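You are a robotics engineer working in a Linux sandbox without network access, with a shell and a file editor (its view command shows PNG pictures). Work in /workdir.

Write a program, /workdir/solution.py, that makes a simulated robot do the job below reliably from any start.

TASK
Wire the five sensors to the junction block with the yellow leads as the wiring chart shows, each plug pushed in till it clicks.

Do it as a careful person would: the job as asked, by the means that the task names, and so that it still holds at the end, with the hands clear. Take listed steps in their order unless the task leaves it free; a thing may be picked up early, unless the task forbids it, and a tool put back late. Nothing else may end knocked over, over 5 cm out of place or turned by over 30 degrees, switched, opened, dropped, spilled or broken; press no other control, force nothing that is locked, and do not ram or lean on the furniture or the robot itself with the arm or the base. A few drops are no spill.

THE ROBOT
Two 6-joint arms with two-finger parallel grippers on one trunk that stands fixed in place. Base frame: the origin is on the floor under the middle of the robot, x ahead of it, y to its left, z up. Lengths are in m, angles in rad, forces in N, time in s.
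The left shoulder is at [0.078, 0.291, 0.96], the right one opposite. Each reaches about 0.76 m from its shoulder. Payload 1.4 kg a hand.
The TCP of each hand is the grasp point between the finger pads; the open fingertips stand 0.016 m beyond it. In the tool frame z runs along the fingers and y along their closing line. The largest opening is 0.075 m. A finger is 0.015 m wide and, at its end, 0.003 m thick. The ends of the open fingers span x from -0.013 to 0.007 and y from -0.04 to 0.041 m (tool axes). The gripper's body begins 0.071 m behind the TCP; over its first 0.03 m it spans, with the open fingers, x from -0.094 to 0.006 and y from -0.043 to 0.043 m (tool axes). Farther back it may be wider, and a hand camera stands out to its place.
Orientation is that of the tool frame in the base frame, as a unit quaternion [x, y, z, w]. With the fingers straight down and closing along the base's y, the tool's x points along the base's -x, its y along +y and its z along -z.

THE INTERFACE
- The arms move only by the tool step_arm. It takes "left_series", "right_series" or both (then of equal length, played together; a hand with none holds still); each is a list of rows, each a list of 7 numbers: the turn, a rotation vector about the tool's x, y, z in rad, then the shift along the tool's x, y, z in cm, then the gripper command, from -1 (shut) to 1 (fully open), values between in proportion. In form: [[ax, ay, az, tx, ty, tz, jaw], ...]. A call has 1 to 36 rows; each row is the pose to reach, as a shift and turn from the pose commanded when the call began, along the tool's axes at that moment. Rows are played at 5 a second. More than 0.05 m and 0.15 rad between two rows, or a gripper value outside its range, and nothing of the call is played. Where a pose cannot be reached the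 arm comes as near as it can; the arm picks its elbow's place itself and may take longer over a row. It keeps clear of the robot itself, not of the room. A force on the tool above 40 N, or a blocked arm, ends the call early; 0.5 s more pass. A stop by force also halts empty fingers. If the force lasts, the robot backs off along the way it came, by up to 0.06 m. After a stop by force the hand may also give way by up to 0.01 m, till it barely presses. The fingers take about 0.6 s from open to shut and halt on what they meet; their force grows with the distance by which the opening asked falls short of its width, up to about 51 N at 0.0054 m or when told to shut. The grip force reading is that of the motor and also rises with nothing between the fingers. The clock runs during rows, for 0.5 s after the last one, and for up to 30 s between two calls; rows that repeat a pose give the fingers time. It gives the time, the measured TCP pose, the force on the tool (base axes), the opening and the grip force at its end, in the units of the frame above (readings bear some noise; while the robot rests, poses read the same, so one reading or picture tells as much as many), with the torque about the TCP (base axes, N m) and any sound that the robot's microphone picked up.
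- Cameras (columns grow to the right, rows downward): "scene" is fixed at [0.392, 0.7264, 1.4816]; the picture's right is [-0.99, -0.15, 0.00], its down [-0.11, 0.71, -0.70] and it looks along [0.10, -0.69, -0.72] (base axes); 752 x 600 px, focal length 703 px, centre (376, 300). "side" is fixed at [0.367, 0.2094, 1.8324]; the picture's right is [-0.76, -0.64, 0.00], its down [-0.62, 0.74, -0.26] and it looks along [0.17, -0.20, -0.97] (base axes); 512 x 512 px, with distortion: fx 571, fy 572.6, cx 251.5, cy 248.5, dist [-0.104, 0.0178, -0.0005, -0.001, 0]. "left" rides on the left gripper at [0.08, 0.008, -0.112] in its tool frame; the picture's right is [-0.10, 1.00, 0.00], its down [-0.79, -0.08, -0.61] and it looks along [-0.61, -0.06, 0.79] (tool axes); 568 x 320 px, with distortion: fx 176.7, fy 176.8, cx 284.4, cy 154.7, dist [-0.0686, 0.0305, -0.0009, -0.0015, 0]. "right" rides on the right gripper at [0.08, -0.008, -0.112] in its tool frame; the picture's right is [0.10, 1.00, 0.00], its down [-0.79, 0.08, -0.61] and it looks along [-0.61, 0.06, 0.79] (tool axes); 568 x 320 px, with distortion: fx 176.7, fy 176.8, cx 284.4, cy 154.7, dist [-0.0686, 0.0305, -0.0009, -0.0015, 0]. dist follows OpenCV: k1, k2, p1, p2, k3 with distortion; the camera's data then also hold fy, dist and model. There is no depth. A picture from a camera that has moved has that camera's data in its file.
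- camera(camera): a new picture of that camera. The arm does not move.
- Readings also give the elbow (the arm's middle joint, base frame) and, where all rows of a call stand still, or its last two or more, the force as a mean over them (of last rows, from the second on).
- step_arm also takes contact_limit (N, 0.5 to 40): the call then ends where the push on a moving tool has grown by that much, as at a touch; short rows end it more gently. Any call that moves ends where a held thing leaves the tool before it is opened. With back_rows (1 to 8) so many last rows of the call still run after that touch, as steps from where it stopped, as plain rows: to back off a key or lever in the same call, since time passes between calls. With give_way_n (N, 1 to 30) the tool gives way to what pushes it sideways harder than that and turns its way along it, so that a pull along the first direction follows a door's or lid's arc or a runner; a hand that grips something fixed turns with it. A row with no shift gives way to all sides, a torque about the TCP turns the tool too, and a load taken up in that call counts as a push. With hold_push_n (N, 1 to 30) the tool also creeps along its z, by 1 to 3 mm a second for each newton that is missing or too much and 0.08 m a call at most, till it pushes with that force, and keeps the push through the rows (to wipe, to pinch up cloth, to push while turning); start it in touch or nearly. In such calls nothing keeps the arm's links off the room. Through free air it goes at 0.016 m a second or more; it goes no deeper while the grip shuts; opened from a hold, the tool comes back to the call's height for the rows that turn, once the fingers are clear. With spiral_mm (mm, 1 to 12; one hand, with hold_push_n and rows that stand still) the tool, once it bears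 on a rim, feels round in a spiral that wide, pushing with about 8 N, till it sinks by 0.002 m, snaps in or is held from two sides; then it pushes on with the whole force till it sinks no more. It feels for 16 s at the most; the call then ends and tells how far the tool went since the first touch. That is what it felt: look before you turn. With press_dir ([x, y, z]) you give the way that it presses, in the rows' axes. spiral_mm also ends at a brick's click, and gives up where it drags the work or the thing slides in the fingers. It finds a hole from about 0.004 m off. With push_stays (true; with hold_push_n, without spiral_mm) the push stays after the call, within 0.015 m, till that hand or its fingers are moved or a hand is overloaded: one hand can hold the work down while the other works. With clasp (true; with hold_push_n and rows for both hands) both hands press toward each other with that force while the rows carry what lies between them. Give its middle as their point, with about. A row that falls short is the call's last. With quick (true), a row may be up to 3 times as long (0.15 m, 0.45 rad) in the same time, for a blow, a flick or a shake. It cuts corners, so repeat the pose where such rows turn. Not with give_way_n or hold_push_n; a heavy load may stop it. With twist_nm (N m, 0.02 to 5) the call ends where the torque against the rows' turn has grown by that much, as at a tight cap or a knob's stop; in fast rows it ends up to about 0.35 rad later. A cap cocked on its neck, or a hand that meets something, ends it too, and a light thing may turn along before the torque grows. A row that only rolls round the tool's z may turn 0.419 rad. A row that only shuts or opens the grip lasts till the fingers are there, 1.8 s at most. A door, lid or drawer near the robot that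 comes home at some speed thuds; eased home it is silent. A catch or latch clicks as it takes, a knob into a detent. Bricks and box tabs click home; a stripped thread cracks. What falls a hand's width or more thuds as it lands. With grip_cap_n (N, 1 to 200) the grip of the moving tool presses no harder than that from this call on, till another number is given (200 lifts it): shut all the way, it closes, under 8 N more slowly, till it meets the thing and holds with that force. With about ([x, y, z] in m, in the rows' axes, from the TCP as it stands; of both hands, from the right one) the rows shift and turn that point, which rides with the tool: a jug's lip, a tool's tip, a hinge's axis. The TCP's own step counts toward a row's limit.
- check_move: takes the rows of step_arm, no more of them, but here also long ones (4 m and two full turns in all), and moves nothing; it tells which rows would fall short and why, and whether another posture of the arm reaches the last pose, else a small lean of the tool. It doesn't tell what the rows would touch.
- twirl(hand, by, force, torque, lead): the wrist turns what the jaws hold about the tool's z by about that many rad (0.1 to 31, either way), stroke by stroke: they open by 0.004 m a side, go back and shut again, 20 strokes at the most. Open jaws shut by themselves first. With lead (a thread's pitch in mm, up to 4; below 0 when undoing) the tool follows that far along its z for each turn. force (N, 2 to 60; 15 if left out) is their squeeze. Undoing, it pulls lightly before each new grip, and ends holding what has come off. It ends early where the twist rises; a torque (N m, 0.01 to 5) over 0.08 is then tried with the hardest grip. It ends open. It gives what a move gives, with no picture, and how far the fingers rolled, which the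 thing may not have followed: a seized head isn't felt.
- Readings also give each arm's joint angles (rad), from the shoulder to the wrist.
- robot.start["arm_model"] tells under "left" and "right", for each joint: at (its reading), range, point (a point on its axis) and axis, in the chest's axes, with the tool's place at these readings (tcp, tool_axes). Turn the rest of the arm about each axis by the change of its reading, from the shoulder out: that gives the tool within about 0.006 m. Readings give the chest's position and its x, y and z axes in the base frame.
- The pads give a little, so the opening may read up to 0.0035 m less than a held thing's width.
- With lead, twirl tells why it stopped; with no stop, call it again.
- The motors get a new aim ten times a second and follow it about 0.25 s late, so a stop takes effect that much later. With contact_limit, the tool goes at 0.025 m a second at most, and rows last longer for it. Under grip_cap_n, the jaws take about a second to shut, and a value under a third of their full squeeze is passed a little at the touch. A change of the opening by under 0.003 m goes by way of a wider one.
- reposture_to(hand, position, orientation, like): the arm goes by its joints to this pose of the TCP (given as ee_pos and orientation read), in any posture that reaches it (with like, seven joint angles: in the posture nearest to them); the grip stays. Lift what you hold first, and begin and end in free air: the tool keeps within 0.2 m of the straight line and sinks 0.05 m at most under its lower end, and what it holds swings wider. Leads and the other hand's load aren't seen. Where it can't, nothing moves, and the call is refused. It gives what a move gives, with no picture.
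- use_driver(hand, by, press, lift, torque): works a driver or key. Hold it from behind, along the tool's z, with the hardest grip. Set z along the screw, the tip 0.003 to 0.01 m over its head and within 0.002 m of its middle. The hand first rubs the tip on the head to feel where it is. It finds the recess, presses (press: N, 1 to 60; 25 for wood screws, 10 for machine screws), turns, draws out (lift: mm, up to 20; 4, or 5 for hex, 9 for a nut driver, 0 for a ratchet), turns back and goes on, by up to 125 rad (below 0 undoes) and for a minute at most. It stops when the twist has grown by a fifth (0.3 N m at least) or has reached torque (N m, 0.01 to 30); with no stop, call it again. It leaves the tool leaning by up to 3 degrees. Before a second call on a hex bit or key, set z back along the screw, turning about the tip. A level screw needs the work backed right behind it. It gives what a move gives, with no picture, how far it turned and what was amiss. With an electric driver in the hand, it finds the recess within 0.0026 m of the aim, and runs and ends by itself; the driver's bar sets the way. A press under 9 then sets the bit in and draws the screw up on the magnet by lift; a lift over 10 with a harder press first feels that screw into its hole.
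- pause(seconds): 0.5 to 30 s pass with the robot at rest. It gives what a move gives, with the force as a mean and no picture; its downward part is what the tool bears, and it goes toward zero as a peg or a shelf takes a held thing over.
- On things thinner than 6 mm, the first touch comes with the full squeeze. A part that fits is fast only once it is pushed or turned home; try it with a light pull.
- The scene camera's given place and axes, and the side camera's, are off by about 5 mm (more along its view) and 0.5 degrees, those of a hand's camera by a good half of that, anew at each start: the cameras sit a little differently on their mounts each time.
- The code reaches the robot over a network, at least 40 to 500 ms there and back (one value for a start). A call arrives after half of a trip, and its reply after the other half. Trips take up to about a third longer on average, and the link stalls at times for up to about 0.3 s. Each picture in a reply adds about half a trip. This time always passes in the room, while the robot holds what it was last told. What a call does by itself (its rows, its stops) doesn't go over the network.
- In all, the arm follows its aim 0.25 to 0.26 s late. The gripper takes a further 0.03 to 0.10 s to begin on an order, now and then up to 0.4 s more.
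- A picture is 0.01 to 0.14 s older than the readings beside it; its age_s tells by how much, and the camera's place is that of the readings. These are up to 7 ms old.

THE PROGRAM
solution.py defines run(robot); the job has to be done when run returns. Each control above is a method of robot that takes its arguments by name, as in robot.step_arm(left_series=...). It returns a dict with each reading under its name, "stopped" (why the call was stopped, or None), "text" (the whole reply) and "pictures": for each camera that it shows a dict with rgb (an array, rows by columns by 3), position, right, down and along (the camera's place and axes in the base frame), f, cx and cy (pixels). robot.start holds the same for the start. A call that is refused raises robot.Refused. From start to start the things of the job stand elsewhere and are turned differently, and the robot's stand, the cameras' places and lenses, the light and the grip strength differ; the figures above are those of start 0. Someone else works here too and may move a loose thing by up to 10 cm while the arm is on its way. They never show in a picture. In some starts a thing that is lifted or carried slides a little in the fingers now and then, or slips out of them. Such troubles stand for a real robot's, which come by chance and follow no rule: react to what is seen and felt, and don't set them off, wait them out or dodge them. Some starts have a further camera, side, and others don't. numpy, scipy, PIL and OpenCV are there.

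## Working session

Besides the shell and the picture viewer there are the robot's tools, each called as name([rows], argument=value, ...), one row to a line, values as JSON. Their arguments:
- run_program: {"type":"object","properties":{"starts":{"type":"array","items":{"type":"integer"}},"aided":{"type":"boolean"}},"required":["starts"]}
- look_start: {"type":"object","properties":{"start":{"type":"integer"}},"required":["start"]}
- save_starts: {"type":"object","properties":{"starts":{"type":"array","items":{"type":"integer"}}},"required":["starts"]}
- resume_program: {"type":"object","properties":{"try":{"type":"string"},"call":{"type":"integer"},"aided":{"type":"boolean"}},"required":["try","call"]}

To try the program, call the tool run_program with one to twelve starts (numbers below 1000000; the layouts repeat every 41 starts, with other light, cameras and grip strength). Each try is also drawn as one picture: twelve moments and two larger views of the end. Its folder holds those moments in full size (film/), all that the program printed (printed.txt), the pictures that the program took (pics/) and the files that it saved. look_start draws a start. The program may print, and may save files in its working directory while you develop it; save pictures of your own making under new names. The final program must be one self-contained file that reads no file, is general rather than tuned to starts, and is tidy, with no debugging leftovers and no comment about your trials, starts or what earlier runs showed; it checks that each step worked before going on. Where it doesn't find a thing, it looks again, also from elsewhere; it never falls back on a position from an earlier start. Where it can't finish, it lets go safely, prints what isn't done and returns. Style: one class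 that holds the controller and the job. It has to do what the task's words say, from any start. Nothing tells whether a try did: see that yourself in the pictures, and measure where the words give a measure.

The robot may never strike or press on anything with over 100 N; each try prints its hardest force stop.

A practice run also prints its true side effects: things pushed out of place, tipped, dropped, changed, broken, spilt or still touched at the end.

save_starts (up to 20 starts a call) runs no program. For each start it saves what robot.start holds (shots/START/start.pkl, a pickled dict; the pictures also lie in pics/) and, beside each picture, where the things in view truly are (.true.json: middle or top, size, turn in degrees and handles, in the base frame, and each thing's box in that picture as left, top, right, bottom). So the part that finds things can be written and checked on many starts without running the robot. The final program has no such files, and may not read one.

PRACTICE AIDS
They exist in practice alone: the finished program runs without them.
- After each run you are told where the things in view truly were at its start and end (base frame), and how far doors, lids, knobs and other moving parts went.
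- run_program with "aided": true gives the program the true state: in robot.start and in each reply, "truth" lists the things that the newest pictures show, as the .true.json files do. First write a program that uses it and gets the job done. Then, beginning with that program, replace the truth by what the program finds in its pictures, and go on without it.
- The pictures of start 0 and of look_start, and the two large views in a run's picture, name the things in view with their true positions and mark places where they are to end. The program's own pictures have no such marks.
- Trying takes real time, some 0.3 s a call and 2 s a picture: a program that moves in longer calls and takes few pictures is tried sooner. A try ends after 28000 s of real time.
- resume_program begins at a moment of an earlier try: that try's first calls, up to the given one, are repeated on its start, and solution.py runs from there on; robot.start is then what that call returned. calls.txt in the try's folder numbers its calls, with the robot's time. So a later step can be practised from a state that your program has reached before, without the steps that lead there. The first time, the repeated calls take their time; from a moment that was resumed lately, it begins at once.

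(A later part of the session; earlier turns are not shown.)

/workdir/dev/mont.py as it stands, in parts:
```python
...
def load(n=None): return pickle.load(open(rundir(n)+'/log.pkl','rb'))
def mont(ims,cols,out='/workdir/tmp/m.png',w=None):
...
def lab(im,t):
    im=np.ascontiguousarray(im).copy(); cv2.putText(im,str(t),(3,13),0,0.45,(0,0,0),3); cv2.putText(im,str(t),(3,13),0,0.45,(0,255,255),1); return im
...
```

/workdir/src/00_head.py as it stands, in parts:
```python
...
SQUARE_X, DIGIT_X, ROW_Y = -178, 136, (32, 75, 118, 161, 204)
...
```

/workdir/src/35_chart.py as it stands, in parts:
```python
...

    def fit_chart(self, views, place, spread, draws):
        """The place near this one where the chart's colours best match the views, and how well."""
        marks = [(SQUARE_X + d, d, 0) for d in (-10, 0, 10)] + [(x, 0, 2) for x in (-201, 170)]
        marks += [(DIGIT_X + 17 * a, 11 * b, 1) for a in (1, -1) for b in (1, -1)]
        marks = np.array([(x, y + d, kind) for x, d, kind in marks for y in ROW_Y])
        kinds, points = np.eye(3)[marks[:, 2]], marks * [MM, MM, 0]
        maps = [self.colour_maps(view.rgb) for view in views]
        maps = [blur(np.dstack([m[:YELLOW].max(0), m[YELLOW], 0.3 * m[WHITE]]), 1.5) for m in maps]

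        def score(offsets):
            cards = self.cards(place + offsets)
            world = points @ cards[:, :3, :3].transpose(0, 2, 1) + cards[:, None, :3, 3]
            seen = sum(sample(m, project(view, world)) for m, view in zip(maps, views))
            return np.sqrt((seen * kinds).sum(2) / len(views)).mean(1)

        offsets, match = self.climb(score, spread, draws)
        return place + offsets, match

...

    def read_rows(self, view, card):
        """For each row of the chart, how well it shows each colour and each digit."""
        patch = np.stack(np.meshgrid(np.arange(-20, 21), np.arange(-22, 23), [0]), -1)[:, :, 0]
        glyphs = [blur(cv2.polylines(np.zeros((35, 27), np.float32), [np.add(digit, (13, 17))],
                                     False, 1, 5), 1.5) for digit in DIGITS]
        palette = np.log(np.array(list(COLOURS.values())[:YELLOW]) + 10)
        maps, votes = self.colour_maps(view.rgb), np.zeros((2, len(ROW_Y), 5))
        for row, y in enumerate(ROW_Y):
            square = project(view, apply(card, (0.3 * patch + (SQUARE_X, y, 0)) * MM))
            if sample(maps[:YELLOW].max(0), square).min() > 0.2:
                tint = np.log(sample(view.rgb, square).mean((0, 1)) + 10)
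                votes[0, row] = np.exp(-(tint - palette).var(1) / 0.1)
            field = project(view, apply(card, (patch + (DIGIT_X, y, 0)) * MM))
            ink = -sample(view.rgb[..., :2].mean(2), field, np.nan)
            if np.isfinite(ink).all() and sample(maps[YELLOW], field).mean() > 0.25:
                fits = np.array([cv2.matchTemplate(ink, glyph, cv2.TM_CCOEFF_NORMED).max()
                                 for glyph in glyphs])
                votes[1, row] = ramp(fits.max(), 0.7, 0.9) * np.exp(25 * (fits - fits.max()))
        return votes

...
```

```bash
cd /workdir && grep -n "def climb" -A22 src/*.py; grep -n "def colour_maps" -A32 src/*.py; cat dev/vis.py; grep -n "CARD" src/00_head.py; grep -n "def sample" -A14 src/00_head.py;  grep -n "def project" -A14 src/00_head.py; grep -n "def blur" -A5 src/00_head.py; grep -n "def ramp" -A5 src/00_head.py
```

```text
src/40_plug.py:60:    def climb(score, spread, draws=1500):
src/40_plug.py-61-        """The offsets within about this spread that maximise a score, and that score."""
src/40_plug.py-62-        random = np.random.default_rng(0)
src/40_plug.py-63-        tries = np.vstack([np.zeros(len(spread)), random.uniform(-1, 1, (draws, len(spread)))])
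src/40_plug.py-64-        for width in (0.15, 0.07, 0.03, 0.012, 0):
src/40_plug.py-65-            values = score(tries * spread)
src/40_plug.py-66-            best = tries[np.argsort(-values)[:8]]
src/40_plug.py-67-            tries = np.vstack([best, np.repeat(best, 20, 0)
src/40_plug.py-68-                               + width * random.normal(size=(160, len(spread)))])
src/40_plug.py-69-        return best[0] * spread, values.max()
src/40_plug.py-70-
src/40_plug.py-71-    def fit_plug(self, view, waist, way, reach, swing, draws=1500):
src/40_plug.py-72-        """The lying plug that a view shows near this one."""
src/40_plug.py-73-        def plugs(offsets):
src/40_plug.py-74-            return waist + offsets * [1, 1, 0], turn(offsets * UP) @ way
src/40_plug.py-75-
src/40_plug.py-76-        def score(offsets):
src/40_plug.py-77-            waists, ways = plugs(offsets)
src/40_plug.py-78-            return self.plug_score(view, waists + WAIST * ways, ways)
src/40_plug.py-79-
src/40_plug.py-80-        offsets, match = self.climb(score, [reach, reach, swing], draws)
src/40_plug.py-81-        waist, way = plugs(offsets)
src/40_plug.py-82-        return Record(waist=waist, way=way, match=match)
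src/30_plate.py:70:    def colour_maps(rgb):
src/30_plate.py-71-        """How much each pixel looks like each colour up to DARK."""
src/30_plate.py-72-        value = rgb.max(2)
src/30_plate.py-73-        tint, level = (rgb + 8) / (value[..., None] + 8), value / np.percentile(value, 75)
src/30_plate.py-74-        maps = []
src/30_plate.py-75-        for index, colour in enumerate(list(COLOURS.values())[:DARK]):
src/30_plate.py-76-            gap = (tint - np.add(colour, 8) / (max(colour) + 8)) ** 2
src/30_plate.py-77-            gap = gap @ (1, 1, 0.3 if index == YELLOW else 1)
src/30_plate.py-78-            floor = 0.55 if index == WHITE else 0.2
src/30_plate.py-79-            maps.append(np.exp(-gap / (0.03 if index >= YELLOW else 0.05))
src/30_plate.py-80-                        * ramp(level, floor, floor + 0.25))
src/30_plate.py-81-        return np.array(maps + [ramp(level, 0.65, 0.45)], np.float32)
src/30_plate.py-82-
src/30_plate.py-83-    def match_colours(self, view, doubt):
src/30_plate.py-84-        """The camera correction, drawn from its doubt, that best lays the plate on its colours."""
src/30_plate.py-85-        points, colours = self.plate_patches()
src/30_plate.py-86-        points = apply(np.linalg.inv(view.pose) @ self.plate, points)
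src/30_plate.py-87-        maps = np.pad(self.colour_maps(view.rgb) - 0.25, ((0, 0), (1, 1), (1, 1)))
src/30_plate.py-88-        root, random = np.linalg.cholesky(doubt), np.random.default_rng(0)
src/30_plate.py-89-        draws = np.vstack([np.zeros(6), 1.3 * random.normal(size=(2500, 6))])
src/30_plate.py-90-        for stage, sigma in enumerate((3, 2, 1.5, 1)):
src/30_plate.py-91-            soft = np.array([blur(m, sigma) for m in maps])
src/30_plate.py-92-            soft[:, [0, -1]] = soft[:, :, [0, -1]] = 0
src/30_plate.py-93-            moves = draws @ root.T
src/30_plate.py-94-            local = (points - moves[:, None, :3]) @ turn(moves[:, 3:])
src/30_plate.py-95-            u, v = np.moveaxis(np.round(project(view, local, np.eye(4))).astype(int) + 1, -1, 0)
src/30_plate.py-96-            score = soft[colours, v.clip(0, soft.shape[1] - 1), u.clip(0, soft.shape[2] - 1)]
src/30_plate.py-97-            best = draws[np.argsort(0.3 * (draws ** 2).sum(1) - score.sum(1))[:20]]
src/30_plate.py-98-            draws = np.vstack([best, np.repeat(best, 50, 0)
src/30_plate.py-99-                               + 0.35 * 0.7 ** stage * random.normal(size=(1000, 6))])
src/30_plate.py-100-        return root @ best[0]
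src/30_plate.py-101-
src/30_plate.py-102-    def match_edges(self, view, place, edges, reach):
import sys; sys.path.insert(0,'/workdir/dev')
from wiring import *; from mont import *; import time
np.set_printoptions(precision=4,suppress=True,linewidth=170)
def W(i=0): return Wiring(Record(start=pickle.load(open(f'/workdir/shots/{i}/start.pkl','rb'))))
def V(w,l):
    w.plate=l['plate']; w.error=l['error']; w.reading=l['r']
    if w.plate is not None: w.table=w.plate[2,3]+TABLE_Z*MM
    return Record(rgb=l['pic']['rgb'].astype(np.float32),**{k:v for k,v in l['view'].items() if k!='maps'})
def outline(v,tip,way):
    b=unit(np.cross(way,tip-v.pose[:3,3])); P=[]
    for a,e,r,_ in PLUG: P+=[(a,r),(e,r)]
    P=np.array(P+[(a,-r) for a,r in P[::-1]])*MM
    return project(v,tip-P[:,:1]*way+P[:,1:]*b)
def crop(img,c,polys=(),r=45,z=4,pts=()):
    x0,y0=int(c[0])-r,int(c[1])-r
    im=cv2.warpAffine(np.clip(img,0,255).astype(np.uint8),np.array([[z,0,-x0*z],[0,z,-y0*z]],float),(2*r*z,2*r*z),flags=cv2.INTER_CUBIC)
    for k,p in enumerate(polys): cv2.polylines(im,[np.round((p-[x0,y0])*z*16).astype(np.int32)],True,[(255,0,255),(0,255,255),(0,255,0)][k%3],1,cv2.LINE_AA,4)
    for p in pts: cv2.circle(im,tuple(np.round((p-[x0,y0])*z).astype(int).tolist()),2,(255,0,0),-1)
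    return im
33:CARD, CARD_LEAN = np.array([(-210, 0, -150, 210, 300, 0)]) * MM, np.radians(30)
154:def sample(image, pixels, outside=0.0):
155-    """The image at a 2-D array of pixels."""
156-    pixels = np.clip(pixels, -10, 5000).astype(np.float32)
157-    return cv2.remap(image, pixels[..., 0], pixels[..., 1], cv2.INTER_LINEAR,
158-                     borderValue=(outside,) * 4)
159-
160-
161-def blur(image, sigma):
162-    return cv2.GaussianBlur(image, (0, 0), sigma)
163-
164-
165-def ramp(value, low, high):
166-    return np.clip((value - low) / (high - low), 0, 1)
167-
168-
126:def project(view, points, place=None):
127-    """Pixels of world points; what lies behind the camera lands far outside the picture."""
128-    place = view.pose if place is None else place
129-    local = (np.asarray(points, float) - place[:3, 3]) @ place[:3, :3]
130-    depth = np.maximum(local[..., 2], 1e-5)
131-    x, y = np.clip(local[..., 0] / depth, -3, 3), np.clip(local[..., 1] / depth, -3, 3)
132-    k1, k2, p1, p2, k3 = view.dist
133-    r = x * x + y * y
134-    gain = 1 + r * (k1 + r * (k2 + r * k3))
135-    u = x * gain + 2 * p1 * x * y + p2 * (r + 2 * x * x)
136-    v = y * gain + p1 * (r + 2 * y * y) + 2 * p2 * x * y
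137-    return np.stack([view.K[0, 0] * u + view.K[0, 2], view.K[1, 1] * v + view.K[1, 2]], -1)
138-
139-
140-def sight(view, pixels):
161:def blur(image, sigma):
162-    return cv2.GaussianBlur(image, (0, 0), sigma)
163-
164-
165-def ramp(value, low, high):
166-    return np.clip((value - low) / (high - low), 0, 1)
165:def ramp(value, low, high):
166-    return np.clip((value - low) / (high - low), 0, 1)
167-
168-
169-def cheapest(options, surcharge):
170-    """The option whose cost and surcharge are least together; None if none is finite."""
```

```bash
cd /workdir && cat src/20_move.py; grep -n "wood" src/*.py
```

```text
    # -------------------------------------------------------------------- motion

    def note(self, reply):
        self.reading = reply
        self.sounds += str(reply.get("heard", "")).replace(",", " ").split()
        return reply

    def force(self, hand):
        return np.array(self.reading.get(hand + "_mean force",
                                         self.reading[hand + "_contact_force"]))

    def rows(self, hand, origin, postures):
        origin = self.forward(hand, origin)
        moves = [between(origin, self.forward(hand, q)) for q in postures]
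        return {hand + "_series": [np.r_[m[3:], 100 * m[:3], self.jaw[hand] / 0.0375 - 1].tolist()
                                   for m in moves]}

    def relax(self, hand):
        """Command the arm to be where it is, so that its command is known again."""
        here = self.read_pose(hand)
        self.aim[hand] = self.joints(hand)
        self.load[hand] = self.pull[hand] = np.zeros(6)
        for away in (0, 0.005, 0.015):
            goal = shifted(here, [away, 0, away])
            try:
                self.note(self.robot.reposture_to(
                    hand=hand, position=goal[:3, 3].tolist(),
                    orientation=Rotation.from_matrix(goal[:3, :3]).as_quat().tolist(),
                    like=list(self.reading[hand + "_joint angles"])))
            except self.robot.Refused:
                continue
            self.aim[hand] = self.inverse(hand, goal)
            return

    def play(self, hand, postures, **options):
        """Command these postures in turn, in steps short enough; True if all were played."""
        path = [self.aim[hand]]
        for goal in postures:
            start = path[-1]
            for count in itertools.count(1):
                steps = [start + (goal - start) * k / count for k in range(count + 1)]
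                tools = [self.forward(hand, q) for q in steps]
                moves = np.array([between(a, b) for a, b in zip(tools, tools[1:])])
                if (np.linalg.norm(moves.reshape(-1, 2, 3), axis=2) < (0.04, 0.14)).all():
                    break
            path += steps[1:]
        for first in range(0, len(path) - 1, 36):
            part = path[first:first + 37]
            reply = self.note(self.robot.step_arm(**self.rows(hand, part[0], part[1:]), **options))
            self.aim[hand] = part[-1]
            if reply["stopped"] or "out of reach" in reply["text"]:
                self.p('STOP q', self.joints(hand), 'elbow', self.joints(hand)[2] + self.links[hand].bend, 'from', part[0] - self.joints(hand), 'to', part[-1] - self.joints(hand), len(part) - 1, self.force(hand))  #DEV
                for stopped in HANDS if reply["stopped"] else [hand]:
                    self.relax(stopped)
                return False
        return True

    def set_jaw(self, hand, opening, rows=2, **options):
        self.jaw[hand] = opening
        return self.play(hand, [self.aim[hand]] * rows, **options)

    @staticmethod
    def lag(q):
        """How far each joint trails its command through friction."""
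        return JOINT_LAG * [1, 0.55 + 1.1 * max(np.sin(q[1]), 0), 1, 1, 1, 1]

    def strain(self, hand, q, push, point):
        """How far the commands must lead the soft joints for a point of the tool to push so."""
        return self.jacobian(hand, q, point).T @ push / JOINT_STIFFNESS

    def glide(self, hand, goal, step=0.02, push=(0, 0, 0), point=(0, 0, 0), urge=2.0, **options):
        """Take the tool along a straight line, at its end pushing with a point of it.

        Each joint's command leads by its friction; a joint that fell short before leads by more,
        up to urge times as much.
        """
        q = self.joints(hand)
        start = self.tool(hand)
        move = between(start, goal)
        before = self.load[hand]
        after = self.pull[hand] + self.strain(hand, self.posture(hand, goal), push, point)
        count = int(np.ceil(max(np.linalg.norm(move[:3]) / step, np.linalg.norm(move[3:]) / 0.1,
                                np.abs(after - before).max() / 0.015, 1)))
        lead, path = self.aim[hand] - q - before, []
        for k in range(1, count + 1):
            ahead = self.posture(hand, start @ nudge(move * k / count))
            way, lag = np.sign(ahead - q), self.lag(ahead)
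            share = ramp(np.abs(ahead - q) * count, 0.0005, 0.002)
            lead = np.clip(lead + share * (way * np.maximum(way * lead, 0.7 * lag) - lead),
                           -urge * lag, urge * lag)
            path.append(ahead + lead + before + (after - before) * k / count)
            q = ahead
        self.load[hand] = after
        return self.play(hand, path + path[-1:], **options)

    def settle(self, hand, goal, point, within, tries=4):
        """Close in on a pose until a point of the tool is within these x, y, z bounds of it.

        With a plug in the hand, what the joints trail by beyond their friction is the pull of
        its cable, and is made up for.
        """
        for _ in range(tries):
            if (np.abs(apply(goal, point) - apply(self.tool(hand), point)) < within).all():
                break
            if self.holds_plug(hand):
                lag = self.lag(self.joints(hand))
                lead = self.aim[hand] - self.joints(hand) - self.load[hand]
                pull = self.pull[hand] + lead - np.clip(lead, -1.5 * lag, 1.5 * lag)
                self.load[hand] = self.pull[hand] = np.clip(pull, -7 * lag, 7 * lag)
            self.glide(hand, goal, 0.008)

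    def route(self, hand, goal, height):
        """Postures up to this height over the plate, across, and down."""
        first, last = self.joints(hand), self.nearest_posture(hand, goal)
        if self.parked(hand):
            first[0] = 0.6 * HANDS[hand]
        ends = np.array([self.tool(hand, first)[:3, 3], goal[:3, 3]])
        tops = np.c_[ends[:, :2], np.maximum(ends[:, 2], self.plate[2, 3] + height)]
        count = int(max(np.linalg.norm(tops[1] - tops[0]) / 0.035,
                        np.abs(last - first).max() / 0.12)) + 2
        rise, fall = ((tops - ends)[:, 2] / 0.035 + 2).astype(int)
        stations = [(0, p) for p in np.linspace(ends[0], tops[0], rise)[1:-1]]
        stations += zip(np.linspace(0, 1, count), np.linspace(*tops, count))
        stations += [(1, p) for p in np.linspace(tops[1], ends[1], fall)[1:-1]]
        path = []
        for share, place in stations:
            rotation = self.tool(hand, first + share * (last - first))[:3, :3]
            path.append(self.nearest_posture(hand, pose(rotation, place)))
        return path + [last]

    def rise(self, hand, height):
        """Raise the hand slowly, drawing it in where the arm would be stretched."""
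        goal = self.nearest_posture(hand, shifted(self.tool(hand), height * UP), 0.3)
        self.glide(hand, self.tool(hand, goal), 0.01)

    def tug(self, hand):
        """The moment about the shoulder (N m) with which something holds a rising hand back.

        Friction, which shows as a force along the arm the more the straighter it is, is left out.
        """
        tool, force, arm = self.tool(hand), self.force(hand), self.links[hand]
        along = unit(apply(tool, -arm.tool) - arm.foot)
        friction = max(4.5 / max(self.elbow(hand, self.joints(hand)), 0.1) - 4, 0)
        force = force - along * np.clip(force @ along, -friction, friction)
        force[2] = min(force[2], 0)
        return np.linalg.norm(np.cross(tool[:3, 3] - arm.foot, force))

    def feel(self, hand, tools, limit=2.8):
        """Go through these poses in short steps; False as soon as something tugs at the hand."""
        seen = []  #DEV
        for tool in tools:
            first, last = self.aim[hand], self.nearest_posture(hand, tool, 0.6)
            way = distance(*(apply(self.forward(hand, q), HOOKS) for q in (first, last))).max()
            for q in np.linspace(first, last, int(way / 0.02) + 2)[1:]:
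                self.play(hand, [q])
                seen.append(self.tug(hand))  #DEV
                if self.tug(hand) > limit:
                    self.p('felt', np.round(seen, 1))  #DEV
                    self.tugged |= self.seated
                    return False
        self.p('felt', np.round(seen, 1))  #DEV
        return True

    def get_clear(self, hand, toward):
        """Raise the hand higher than the loops reach, and a little toward a place.

        Where a loop tugs at its heel or at its camera, the hand tips that down to shed it. A loop
        that stays lies between the fingers: then the hand lets go again, and this gives False.
        """
        self.p('CLEAR', round(self.tangle(self.tool(hand)), 1))  #DEV
        start, nod, jaw = self.tool(hand), 0, self.jaw[hand]
        aside = (toward - start[:3, 3]) * [1, 1, 0]
        aside *= 0.1 / max(np.linalg.norm(aside), 0.1)
        tools = rising = [shifted(start, (self.table + height - start[2, 3]) * UP + share * aside)
                          for height, share in ((0.14, 0.15), (0.19, 0.5), (0.25, 1))]
        for _ in range(6):
            if self.feel(hand, tools, 3.6 if nod else 2.8):
                break
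            if nod and self.jaw[hand] < AJAR:
                self.p('TRAPPED'); [self.look(c, tag='trapped') for c in self.cameras]  #DEV
                self.play(hand, self.route(hand, start, -np.inf))
                self.set_jaw(hand, AJAR)
                tools, nod = rising, 0
                continue
            tool = self.tool(hand)
            wrist, side = apply(tool, WRIST) - 0.03 * UP, tool[:3, 1]
            at_heel = side @ self.reading[hand + "_ft_torque"] > -0.05 * self.force(hand)[2]
            nod = -nod or (1.2 if at_heel else -1.2)
            self.p('SHED', nod, self.on_plate(tool[:3, 3]), self.force(hand), self.reading[hand + '_ft_torque']); [self.look(c, tag='caught') for c in self.cameras]  #DEV
            rotation = turn(nod * side) @ axes(-UP, np.cross(UP, side))
            tipped = pose(rotation, wrist - rotation @ WRIST)
            self.play(hand, [self.nearest_posture(hand, shifted(tool, -0.02 * UP))])
            tools = [shifted(tipped, max(self.table + height - wrist[2], 0) * UP)
                     for height in (0.22, 0.32, 0.42)]
        return self.jaw[hand] == jaw

    def travel(self, hand, goal, height=CRUISE, onward=()):
        """Take the hand to a pose, and on to these postures; True if it got there.

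        Where the finished leads' loops stand, it goes straight down, and up by feel.
        """
        self.load[hand] = self.pull[hand] = np.zeros(6)
        leaves, enters = (tool[2, 3] < self.table + 0.08 and self.tangle(tool) > 0
                          for tool in (self.tool(hand), goal))
        if leaves and not self.get_clear(hand, goal[:3, 3]):
            return False
        path = self.route(hand, goal, max(height, CRUISE) if leaves or enters else height)
        path += onward
        arrived = self.play(hand, path + path[-1:])
        if not arrived:
            self.tugged |= self.seated
        return arrived

    def parked(self, hand):
        return HANDS[hand] * self.joints(hand)[0] > 1.5

    def park(self, hand):
        """Swing an arm out to its side, clear of the other arm and of the cameras' views."""
        ahead, aside = (np.array([HANDS[hand] * swing, -0.1, 0.15, 1.35, 0, 0])
                        for swing in (0.6, 1.75))
        if self.plate is None:
            self.play(hand, [ahead, aside])
        elif not self.parked(hand):
            self.travel(hand, self.tool(hand, ahead), 0.2, [aside])

    def park_both(self):
        for hand in HANDS:
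            self.park(hand)
src/00_head.py:19:           "wood": (175, 145, 105)}
src/40_plug.py:19:        """How black, metallic and cable-yellow each pixel is against the wood, and if it counts."""
src/40_plug.py:23:            wooden = (r > 1.15 * b) & (r < 2.3 * b) & (g < 0.97 * r) & (g > 0.65 * r) & (r > 60)
src/40_plug.py:24:            wood = np.median(rgb[wooden], 0) if wooden.sum() > 500 else COLOURS["wood"]
src/40_plug.py:25:            r, g, b = np.moveaxis(np.log(rgb / wood), 2, 0)
```

```bash
cd /workdir && grep -E "follow|chart|FREE|freed|peeled" runs/064_start518/out.txt | cut -c1-140 | head -40; cat dev/mont.py | head -40
```

```text
[26 73s] chart [ 0.2895 -0.0942  0.0815] 0.5675 [7.7392 8.4252] [4 3 2 1 0] [2 4 0 3 1]
[27 73s] FREE [ 0.3233  0.2419 -0.0255] [0.1608 0.987  0.    ] left ((0.0), 0, (-0.26), (0.39))
[45 109s] chart lost 0.3559
[47 111s] chart lost 0.2484
[49 114s] chart lost 0.2716
[51 116s] chart lost 0.3224
[51 116s] freed True [ 0.1     0.1753 -0.0255] [ 0.11   0.18  -0.016]
[58 135s] chart lost 0.3238
[59 135s] chart lost 0.3232
import sys,pickle,cv2,numpy as np,glob
def last(): return sorted(glob.glob('/workdir/runs/*'),key=lambda s:int(s.split('/')[-1].split('_')[0]))[-1]
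def rundir(n): return last() if n in('l',None) else (glob.glob(f'/workdir/runs/{int(n):03d}_*')[0] if '_' not in str(n) else '/workdir/runs/%03d_start%s'%(int(n.split('_')[0]),n.split('_')[1]))
def load(n=None): return pickle.load(open(rundir(n)+'/log.pkl','rb'))
def mont(ims,cols,out='/workdir/tmp/m.png',w=None):
    if w: ims=[cv2.resize(i,(w,int(i.shape[0]*w/i.shape[1])),interpolation=cv2.INTER_CUBIC if w>i.shape[1] else cv2.INTER_AREA) for i in ims]
    ims=[i if i.ndim==3 else np.dstack([i]*3) for i in ims]
    W=max(i.shape[1] for i in ims); rows=[]
    for k in range(0,len(ims),cols):
        ch=ims[k:k+cols]; H=max(i.shape[0] for i in ch); r=np.zeros((H,W*cols,3),np.uint8)
        for j,i in enumerate(ch): r[:i.shape[0],j*W:j*W+i.shape[1]]=np.clip(i,0,255)
        rows.append(r)
    cv2.imwrite(out,np.vstack(rows)[...,::-1])
def lab(im,t):
    im=np.ascontiguousarray(im).copy(); cv2.putText(im,str(t),(3,13),0,0.45,(0,0,0),3); cv2.putText(im,str(t),(3,13),0,0.45,(0,255,255),1); return im
if __name__=='__main__':
    L=load(sys.argv[1]); idx=eval(sys.argv[2]) if len(sys.argv)>2 and sys.argv[2]!='all' else range(len(L))
    mont([lab(L[i]['pic']['rgb'],f"{i} {L[i]['cam']} {L[i]['tag']}") for i in idx],int(sys.argv[3]) if len(sys.argv)>3 else 3,w=int(sys.argv[4]) if len(sys.argv)>4 else None)
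```

```bash
cd /workdir && cat dev/tv.py; cat dev/lab.py | head -80; head -12 runs/064_start518/out.txt | cut -c1-200
```

```text
import sys; sys.path.insert(0,'/workdir/dev')
from vis import *
# tv.py cam cols run:calls  top-down montage of fixed-camera pictures
ims=[]
for r in sys.argv[3:]:
    r,_,sel=r.partition(':'); L=[l for l in load(r) if l['cam']==sys.argv[1] and l['plate'] is not None]; w=W(0)
    if not L: L=[l for l in load(r) if l['cam']=='scene' and l['plate'] is not None]
    if sel=='end': L=L[-1:]
    elif sel: sel=eval(sel); L=[l for l in L if int(l['tag'].split()[0]) in sel]
    for l in L:
        v=V(w,l); g=np.stack(np.meshgrid(np.arange(0.40,-0.10,-0.002),np.arange(0.48,-0.46,-0.002),[-0.03],indexing='ij'),-1)[:,:,0]
        ims.append(lab(sample(v.rgb,project(v,apply(w.plate,g))).astype(np.uint8),r+' '+l['tag']))
mont(ims,int(sys.argv[2]))
import sys, pickle, os, time
sys.path.insert(0,'/workdir/dev')
from wiring import *
np.set_printoptions(precision=4,suppress=True,linewidth=170)
def true_plate(P): return pose(np.eye(3),[0.265+0.05*round((P[0,3]-0.265)/0.05),0.04+0.05*round((P[1,3]-0.04)/0.05),0.772])
def upgrade(s):
    if s.layout and len(s.layout.regrets)==len(s.layout.ends):
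        s.layout.regrets=np.pad(s.layout.regrets,(0,2),constant_values=34)
        for e in s.layout.ends: e.missed=0
class Lab(Wiring):
    """development wrapper: logs, checkpoints"""
    def __init__(s,robot,state=None):
        s.out=open('out.txt','w',buffering=1); s.log=[]
        if state:
            super().__init__(Record(start=pickle.load(open('/workdir/shots/0/start.pkl','rb')))); s.__dict__.update(pickle.load(open(state,'rb'))); s.robot=robot; s.pattern=s.plug_pattern()
            upgrade(s)
            s.reading.update({k:v for k,v in robot.start.items()})
        else: super().__init__(robot); s.calls=0
        outer=s
        class R:
            start=robot.start; Refused=robot.Refused
            def __getattr__(_,n):
                f=getattr(robot,n)
                def g(**kw):
                    outer.calls+=1; r=f(**kw)
                    if 'truth' in r: outer.truth=r['truth']
                    if n!='camera':
                        for l in r['text'].split('\n'):
                            if l.strip() and not l.startswith(('left_','right_','chest','clock','left joints','right joints','stops so')): outer.p('   >>',n,l)
                    return r
                return g
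        s.robot=R(); s.truth=robot.start.get('truth')
    def p(s,*a): print(f'[{s.calls} {s.reading["clock"]:.0f}s]',' '.join(str(round(x,4) if isinstance(x,float) else x) for x in a).replace('array','').replace('namespace','').replace('np.float64',''),file=s.out)
    def look(s,name,fix=True,tag=''):
        e0=s.tool(name) if name in HANDS else None; v=super().look(name,fix)
        if fix and name in HANDS and (not v.fixed or np.abs(s.err(name,e0)[0]).max()>4): s.p('look',name,v.fixed,np.round(v.support),*s.err(name,e0))
        s.log.append(dict(cam=name,tag=f'{s.calls} {tag}',pic=dict(rgb=v.rgb.astype(np.uint8)),view={k:x for k,x in v.__dict__.items() if k not in('rgb','maps')},plate=s.plate,truth=s.truth,seated=set(s.seated),
                     tool={h:s.tool(h) for h in HANDS},error={h:s.error[h].copy() for h in HANDS},r={k:x for k,x in s.reading.items() if k not in('pictures','arm_model','truth')}))
        return v
    def inspect(s):
        for h in HANDS: s.park(h)
        s.checkpoint()
        if s.calls>getattr(s,'cap',1700): raise TimeoutError('call cap')
        return super().inspect()
    def sort_out(s,views):
        t=time.time(); lay=super().sort_out(views)
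        if lay: s.p('survey',len(views),'sure' if lay.sure else 'UNSURE',s.judge(lay,[l['truth'] for l in s.log[-len(views):] if l['truth']]),f'{time.time()-t:.0f}s')
        else: s.p('survey none')
        return lay
    def judge(s,lay,truths):
        """compare a layout with the truth"""
        P={}
        for k,tr in enumerate(truths):
            s.truth=tr; lead=None; n=0
            for t in tr:
                if t['name']=='sensor lead': lead=np.array(t['centre']); n=0
                if t['name']=='sensor plug':
                    n+=1; c=apply(s.own(),t['centre']); key=next((q for q in P if distance(q,c)<0.004),tuple(c))
                    if P.get(key) is None: P[key]=lead if n<3 else None
        out=[]
        def near(e):
            c=e.waist+(0.013*UP if e.socket is not None else 0.0055*e.way); q=min(P,key=lambda q:distance(q,c)); return q if distance(q,c)<0.014 else None
        for i,e in enumerate(lay.ends):
            xy='%.0f,%.0f'%tuple(1000*s.on_plate(e.waist)[:2])
            if e.socket is not None: out.append(f'margin {e.margin:.0f}')
            elif e.real and (e.doubt>8 or not e.mate): out.append(f'{xy}:m{e.match:.2f}l{e.line.cost:.0f}'+('' if e.mate else ' single'))
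            if P and e.real:
                a=near(e)
                if a is None: out.append(f'FALSE {xy}')
                elif e.mate and near(e.mate) and id(e)<id(e.mate):
                    la,lb=P[a],P[near(e.mate)]
                    if la is not None and lb is not None and distance(la,lb)>0.004: out.append(('NOTE WRONGMATE' if e.tied or e.socket is not None else 'swap')+f' {xy} {e.margin:.0f}')
        return ' '.join(out)
    def checkpoint(s,name=None):
        pickle.dump({k:({a:b for a,b in v.items() if a!='pictures'} if k=='reading' else Record(**{**vars(v),'views':[]}) if k=='layout' and v else v) for k,v in s.__dict__.items() if k not in('out','log','robot')},open(f'state_{s.calls}.pkl','wb')); s.p('CHECKPOINT',name)
    def save(s): pickle.dump(s.log,open('log.pkl','wb'))
    def tplugs(s): return [t for t in s.truth if t['name']=='sensor plug']
    def tnear(s,p):
        t=min(s.tplugs(),key=lambda t:np.linalg.norm(np.subtract(t['centre'],p))); return np.array(t['centre']),t['tilt'],t['yaw']
    def own(s): return s.plate@np.linalg.inv(true_plate(s.plate))
[10 18s] look left True [190. 198.] [-5.7 -1.7  9.9] [-1.1 -0.2  1.5]
[10 18s] calibrate left True [190. 198.]
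[12 24s] look left True [ 77. 108.] [4.2 2.9 0.1] [ 0.4 -0.1  0.3]
[12 24s] calibrate left True [ 77. 108.]
[14 30s] calibrate left True [ 84. 101.]
[16 35s] look left True [43. 49.] [ 2.4  2.2 -7.6] [0.7 0.3 0.2]
[16 35s] stretch left True [43. 49.]
[19 48s] look right True [157. 169.] [-0.1 -6.9  6.3] [-2.3  2.1 -0.3]
[19 48s] calibrate right True [157. 169.]
[21 54s] calibrate right True [66. 91.]
[23 60s] calibrate right True [32. 49.]
[25 65s] look right True [52. 58.] [  4.4  -3.2 -11.4] [-1.2  0.5  0.1]
```

```bash
cd /workdir && sed -i "s/c-2<l\['call'\]<=c/c-2<int(l['tag'].split()[0])<=c/" t74.py && time python t74.py 64_518 64_507 59_86; python - <<'EOF'
import sys; sys.path.insert(0,'/workdir/dev')
from mont import *
L=load('64_518'); mont([lab(L[i]['pic']['rgb'],L[i]['tag']) for i in (2,3,15,16,18,19)],3,w=600)
EOF
```

```text
64_518 45 chart lost 0.3559                  | [-37   4 143] 0.43 [-37  -1 170] 0.51
64_518 47 chart lost 0.2484                  | [-54   5 219] 0.50  0.50
64_518 49 chart lost 0.2716                  | [-68  14 254] 0.52  0.52
64_518 51 chart lost 0.3224                  | [-85  22 295] 0.63  0.62
64_518 58 chart lost 0.3238                  | [-82  25 282] 0.55  0.55
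64_518 59 chart lost 0.3232                  | [-82  25 282] 0.55  0.55
64_507 38 follow [-2.  1. -7.] 0.86          | [-7 -3  0] 0.40  0.40
64_507 39 follow [-2.  1. -7.] 0.86          | [-7 -3  0] 0.40  0.40
64_507 54 follow [-17.  -5.  61.] 0.86       | [-21  -8  72] 0.42  0.42
64_507 68 follow [-15.  -1.  48.] 0.72       | [-19  -5  60] 0.35  0.35
64_507 79 follow [-15.  -1.  49.] 0.72       | [-20  -5  57] 0.35  0.35
64_507 90 follow [-15.  -1.  47.] 0.72       | [-20  -4  56] 0.35  0.35
64_507 101 follow [-15.  -0.  47.] 0.72       | [-19  -4  56] 0.35  0.35
64_507 112 follow [-15.  -1.  47.] 0.72       | [-19  -4  58] 0.35  0.35
64_507 123 follow [-14.  -1.  46.] 0.72       | [-18  -5  58] 0.35  0.35
64_507 134 follow [-14.  -1.  47.] 0.72       | [-18  -5  58] 0.35  0.35
64_507 145 follow [-15.  -1.  50.] 0.72       | [-19  -5  60] 0.35  0.35
64_507 156 follow [-12.   1.  47.] 0.72       | [-18  -4  60] 0.35  0.35
64_507 168 follow [  5. -18.  27.] 0.82       | [  0 -22  42] 0.35  0.35
64_507 170 follow [  5. -18.  27.] 0.82       | [  0 -23  43] 0.35  0.35
64_507 172 follow [  5. -18.  27.] 0.82       | [  0 -23  42] 0.35  0.35
64_507 174 follow [  4. -18.  29.] 0.82       | [  0 -23  42] 0.35  0.35
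64_507 176 follow [  5. -18.  27.] 0.82       | [  0 -23  42] 0.35  0.35
64_507 185 follow [  4. -18.  29.] 0.85       | [  0 -22  41] 0.39  0.39
64_507 186 follow [  4. -18.  29.] 0.85       | [  0 -22  41] 0.39  0.39
59_86 40 follow [ 2. -1. -8.] 0.69          | [ -1  -1 -11] 0.53  0.52 | [ -3  -1 -11] 0.37  0.37
59_86 42 follow [ 2. -1. -9.] 0.69          | [ -1  -1 -11] 0.53  0.53 | [ -3  -1 -12] 0.37  0.37
59_86 56 follow [ 2. -1. -8.] 0.69          | [ -1  -1 -10] 0.53  0.53 | [ -2  -1 -12] 0.37  0.37
59_86 58 follow [ 2. -1. -8.] 0.69          | [ -1  -1 -10] 0.53  0.53 | [ -2  -1 -12] 0.37  0.37
59_86 72 follow [ 2. -1. -8.] 0.69          | [ -1  -1 -10] 0.53  0.53 | [ -2  -1 -11] 0.37  0.37
59_86 74 follow [ 2. -1. -8.] 0.69          | [ -1  -1 -10] 0.53  0.53 | [ -2  -1 -11] 0.37  0.37
59_86 93 follow [-16.   7. -85.] 0.69       | [-19   7 -86] 0.51  0.51 | [-19   6 -83] 0.38  0.38
59_86 108 follow [-14.   5. -79.] 0.67       | [-17   5 -77] 0.45  0.45 | [-18   4 -73] 0.32  0.32
59_86 120 follow [ -9.   7. -74.] 0.66       | [-12   7 -77] 0.47  0.47 | [-13   7 -75] 0.34  0.34
59_86 132 follow [ -5.   9. -82.] 0.66       | [ -8   9 -86] 0.47  0.47 | [ -9   9 -83] 0.34  0.34
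59_86 144 follow [ -7.   4. -92.] 0.66       | [-10   5 -92] 0.47  0.46 | [-11   4 -91] 0.34  0.34
59_86 153 follow [  0.  10. -80.] 0.61       | [ -3  10 -82] 0.47  0.46 | [ -4  11 -85] 0.30  0.29
59_86 160 follow [  0.  10. -81.] 0.69       | [ -3  10 -79] 0.52  0.52 | [ -4   9 -76] 0.37  0.37
59_86 162 follow [  0.  10. -81.] 0.69       | [ -3  10 -79] 0.52  0.52 | [ -4   9 -75] 0.37  0.37
59_86 179 follow [ -12.   12. -135.] 0.69    | [ -15   12 -135] 0.51  0.51 | [ -17   12 -136] 0.37  0.37
59_86 194 follow [ -10.   10. -120.] 0.67    | [ -12   10 -114] 0.45  0.44 | [ -14   10 -121] 0.31  0.31
59_86 201 follow [ -10.   11. -123.] 0.57    | [ -12   11 -120] 0.47  0.47 | [ -14   11 -123] 0.33  0.33
59_86 204 follow [ -10.   11. -122.] 0.57    | [ -12   11 -121] 0.48  0.48 | [ -14   10 -122] 0.33  0.33
59_86 207 follow [ -10.   11. -123.] 0.57    | [ -12   10 -119] 0.48  0.48 | [ -13   10 -120] 0.33  0.33
59_86 210 follow [ -10.   11. -123.] 0.57    | [ -12   10 -119] 0.48  0.48 | [ -14   10 -120] 0.33  0.33
59_86 219 follow [ -10.   10. -120.] 0.69    | [ -12   10 -121] 0.51  0.51 | [ -13   10 -118] 0.37  0.37
59_86 227 follow [  8.   0. -42.] 0.69       | [  5   0 -41] 0.53  0.52 | [  4   0 -43] 0.37  0.37
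59_86 229 follow [  8.  -0. -42.] 0.69       | [  5   0 -41] 0.53  0.53 | [  3   0 -42] 0.37  0.37
real	0m10.373s
user	0m11.678s
sys	0m1.300s
```

View /workdir/tmp/m.png

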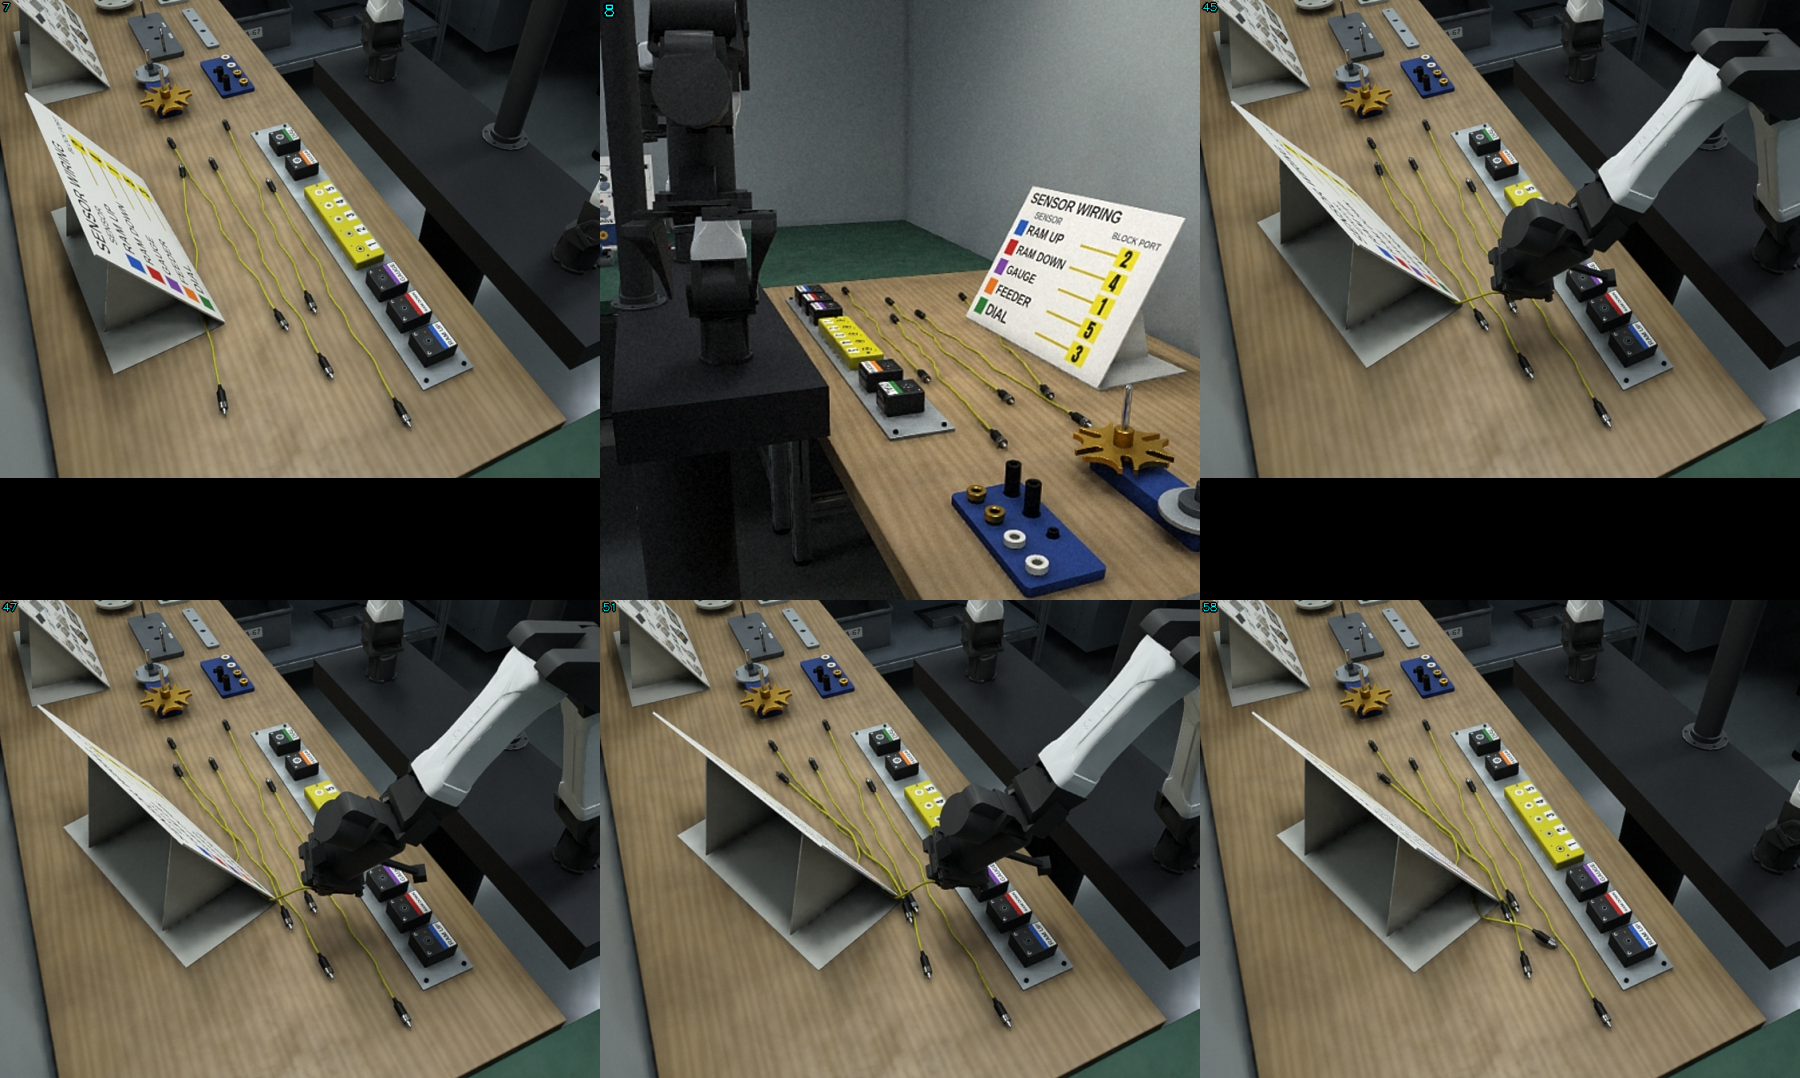

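```bash
cd /workdir && cp -r src src_bak_064 && python - <<'EOF'
import sys; sys.path.insert(0,'dev')
from ed import *
s=open('src/35_chart.py').read()
a=s.index('    def fit_chart'); b=s.index('    def read_rows')
new='''    def marks_match(self, views, cards):
        """How well the chart's colours, in each of these poses, match the views."""
        marks = [(SQUARE_X + d, d, 0) for d in (-10, 0, 10)] + [(x, 0, 2) for x in (-201, 170)]
        marks += [(DIGIT_X + 17 * a, 11 * b, 1) for a in (1, -1) for b in (1, -1)]
        marks = np.array([(x, y + d, kind) for x, d, kind in marks for y in ROW_Y])
'''
print(s[a:b][:50])
EOF
sed -n 28,45p src/00_head.py; grep -n "def apply" -A5 src/00_head.py; sed -n 15,40p src/40_plug.py; cat dev/ed.py
```

```text
    def fit_chart(self, views, place, spread, draw
PORTS, SENSORS = range(5), range(5, 10)
WALLS = np.array([(22.2, y, -23) for y in PORT_Y] + [(19.7, y, -19) for y in SENSOR_Y]) * MM
NAMES = [f"port {p + 1}" for p in PORTS] + [f"the {c} sensor" for c in list(COLOURS)[:YELLOW]]

# The chart in mm, from the middle of its foot: x to the right, y up the leaning card.
CARD, CARD_LEAN = np.array([(-210, 0, -150, 210, 300, 0)]) * MM, np.radians(30)
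SQUARE_X, DIGIT_X, ROW_Y = -178, 136, (32, 75, 118, 161, 204)
DIGITS = (((-3, 8), (1, 12), (1, -12)),
          ((-6, 5), (-5, 10), (0, 12), (5, 10), (5, 5), (-5, -9), (-5, -12), (5, -12)),
          ((-6, 7), (-4, 11), (0, 12), (5, 10), (5, 4), (0, 1), (6, -2), (5, -10), (0, -12),
           (-5, -10), (-6, -5)),
          ((3, -12), (3, 12), (0, 12), (-7, -7), (7, -7)),
          ((5, 12), (-5, 12), (-5, 1), (0, 4), (6, 1), (5, -10), (0, -12), (-5, -10), (-6, -6)))

# A plug from its tip back, in mm: where each part begins and ends, its radius and its look.
BLACK, METAL, CABLE = range(3)
PLUG = ((0, 10, 2.2, METAL), (10, 19, 6.3, METAL), (19, 40.5, 5.8, BLACK), (40.5, 51, 3.1, BLACK),
        (51, 59, 2, CABLE))
112:def apply(matrix, points):
113-    return np.asarray(points, float) @ matrix[:3, :3].T + matrix[:3, 3]
114-
115-
116-def shifted(matrix, by):
117-    return pose(matrix[:3, :3], matrix[:3, 3] + by)
                mask[int(finger[3, 1]):, 160:-160] = 0
        return mask

    def lead_maps(self, view):
        """How black, metallic and cable-yellow each pixel is against the wood, and if it counts."""
        if not hasattr(view, "maps"):
            rgb = view.rgb + 4
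            r, g, b = np.moveaxis(rgb, 2, 0)
            wooden = (r > 1.15 * b) & (r < 2.3 * b) & (g < 0.97 * r) & (g > 0.65 * r) & (r > 60)
            wood = np.median(rgb[wooden], 0) if wooden.sum() > 500 else COLOURS["wood"]
            r, g, b = np.moveaxis(np.log(rgb / wood), 2, 0)
            cable = ramp(g - b, 0.1, 0.35) * ramp(g - r, 0, 0.07) * ramp(g, -1.6, -1.1)
            black = ramp(np.exp(g), 0.7, 0.3) * (1 - cable) * ramp(b - r, -0.15, 0.15)
            metal = ramp(b - r, 0.04, 0.25) * (1 - 0.6 * black)
            maps = np.dstack([black, metal, cable, np.ones_like(g)]).astype(np.float32)
            view.maps = blur(maps * self.finger_mask(view)[..., None], 0.5)
        return view.maps

    @staticmethod
    def plug_pattern():
        """Points in and around a plug: along, across, pixels further out; each map's weight."""
        rows = []
        for begin, end, radius, look in PLUG:
            count, weights = round((end - begin) / 2.2), np.r_[np.eye(3)[look], -0.5]
            covered = 0.3 * np.eye(4)[CABLE] * (radius > 5)
            for along, side in itertools.product(
def sub(f,a,b):
    f='/workdir/'+(f if '.' in f else __import__('glob').glob(f'src/{f}*',root_dir='/workdir')[0]); s=open(f).read(); assert a in s,(f,a); open(f,'w').write(s.replace(a,b))
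def cut(f,a,b,new):
    f='/workdir/'+(f if '.' in f else __import__('glob').glob(f'src/{f}*',root_dir='/workdir')[0]); s=open(f).read(); i=s.index(a); j=s.index(b,i+1) if b else len(s); open(f,'w').write(s[:i]+new+s[j:])
```

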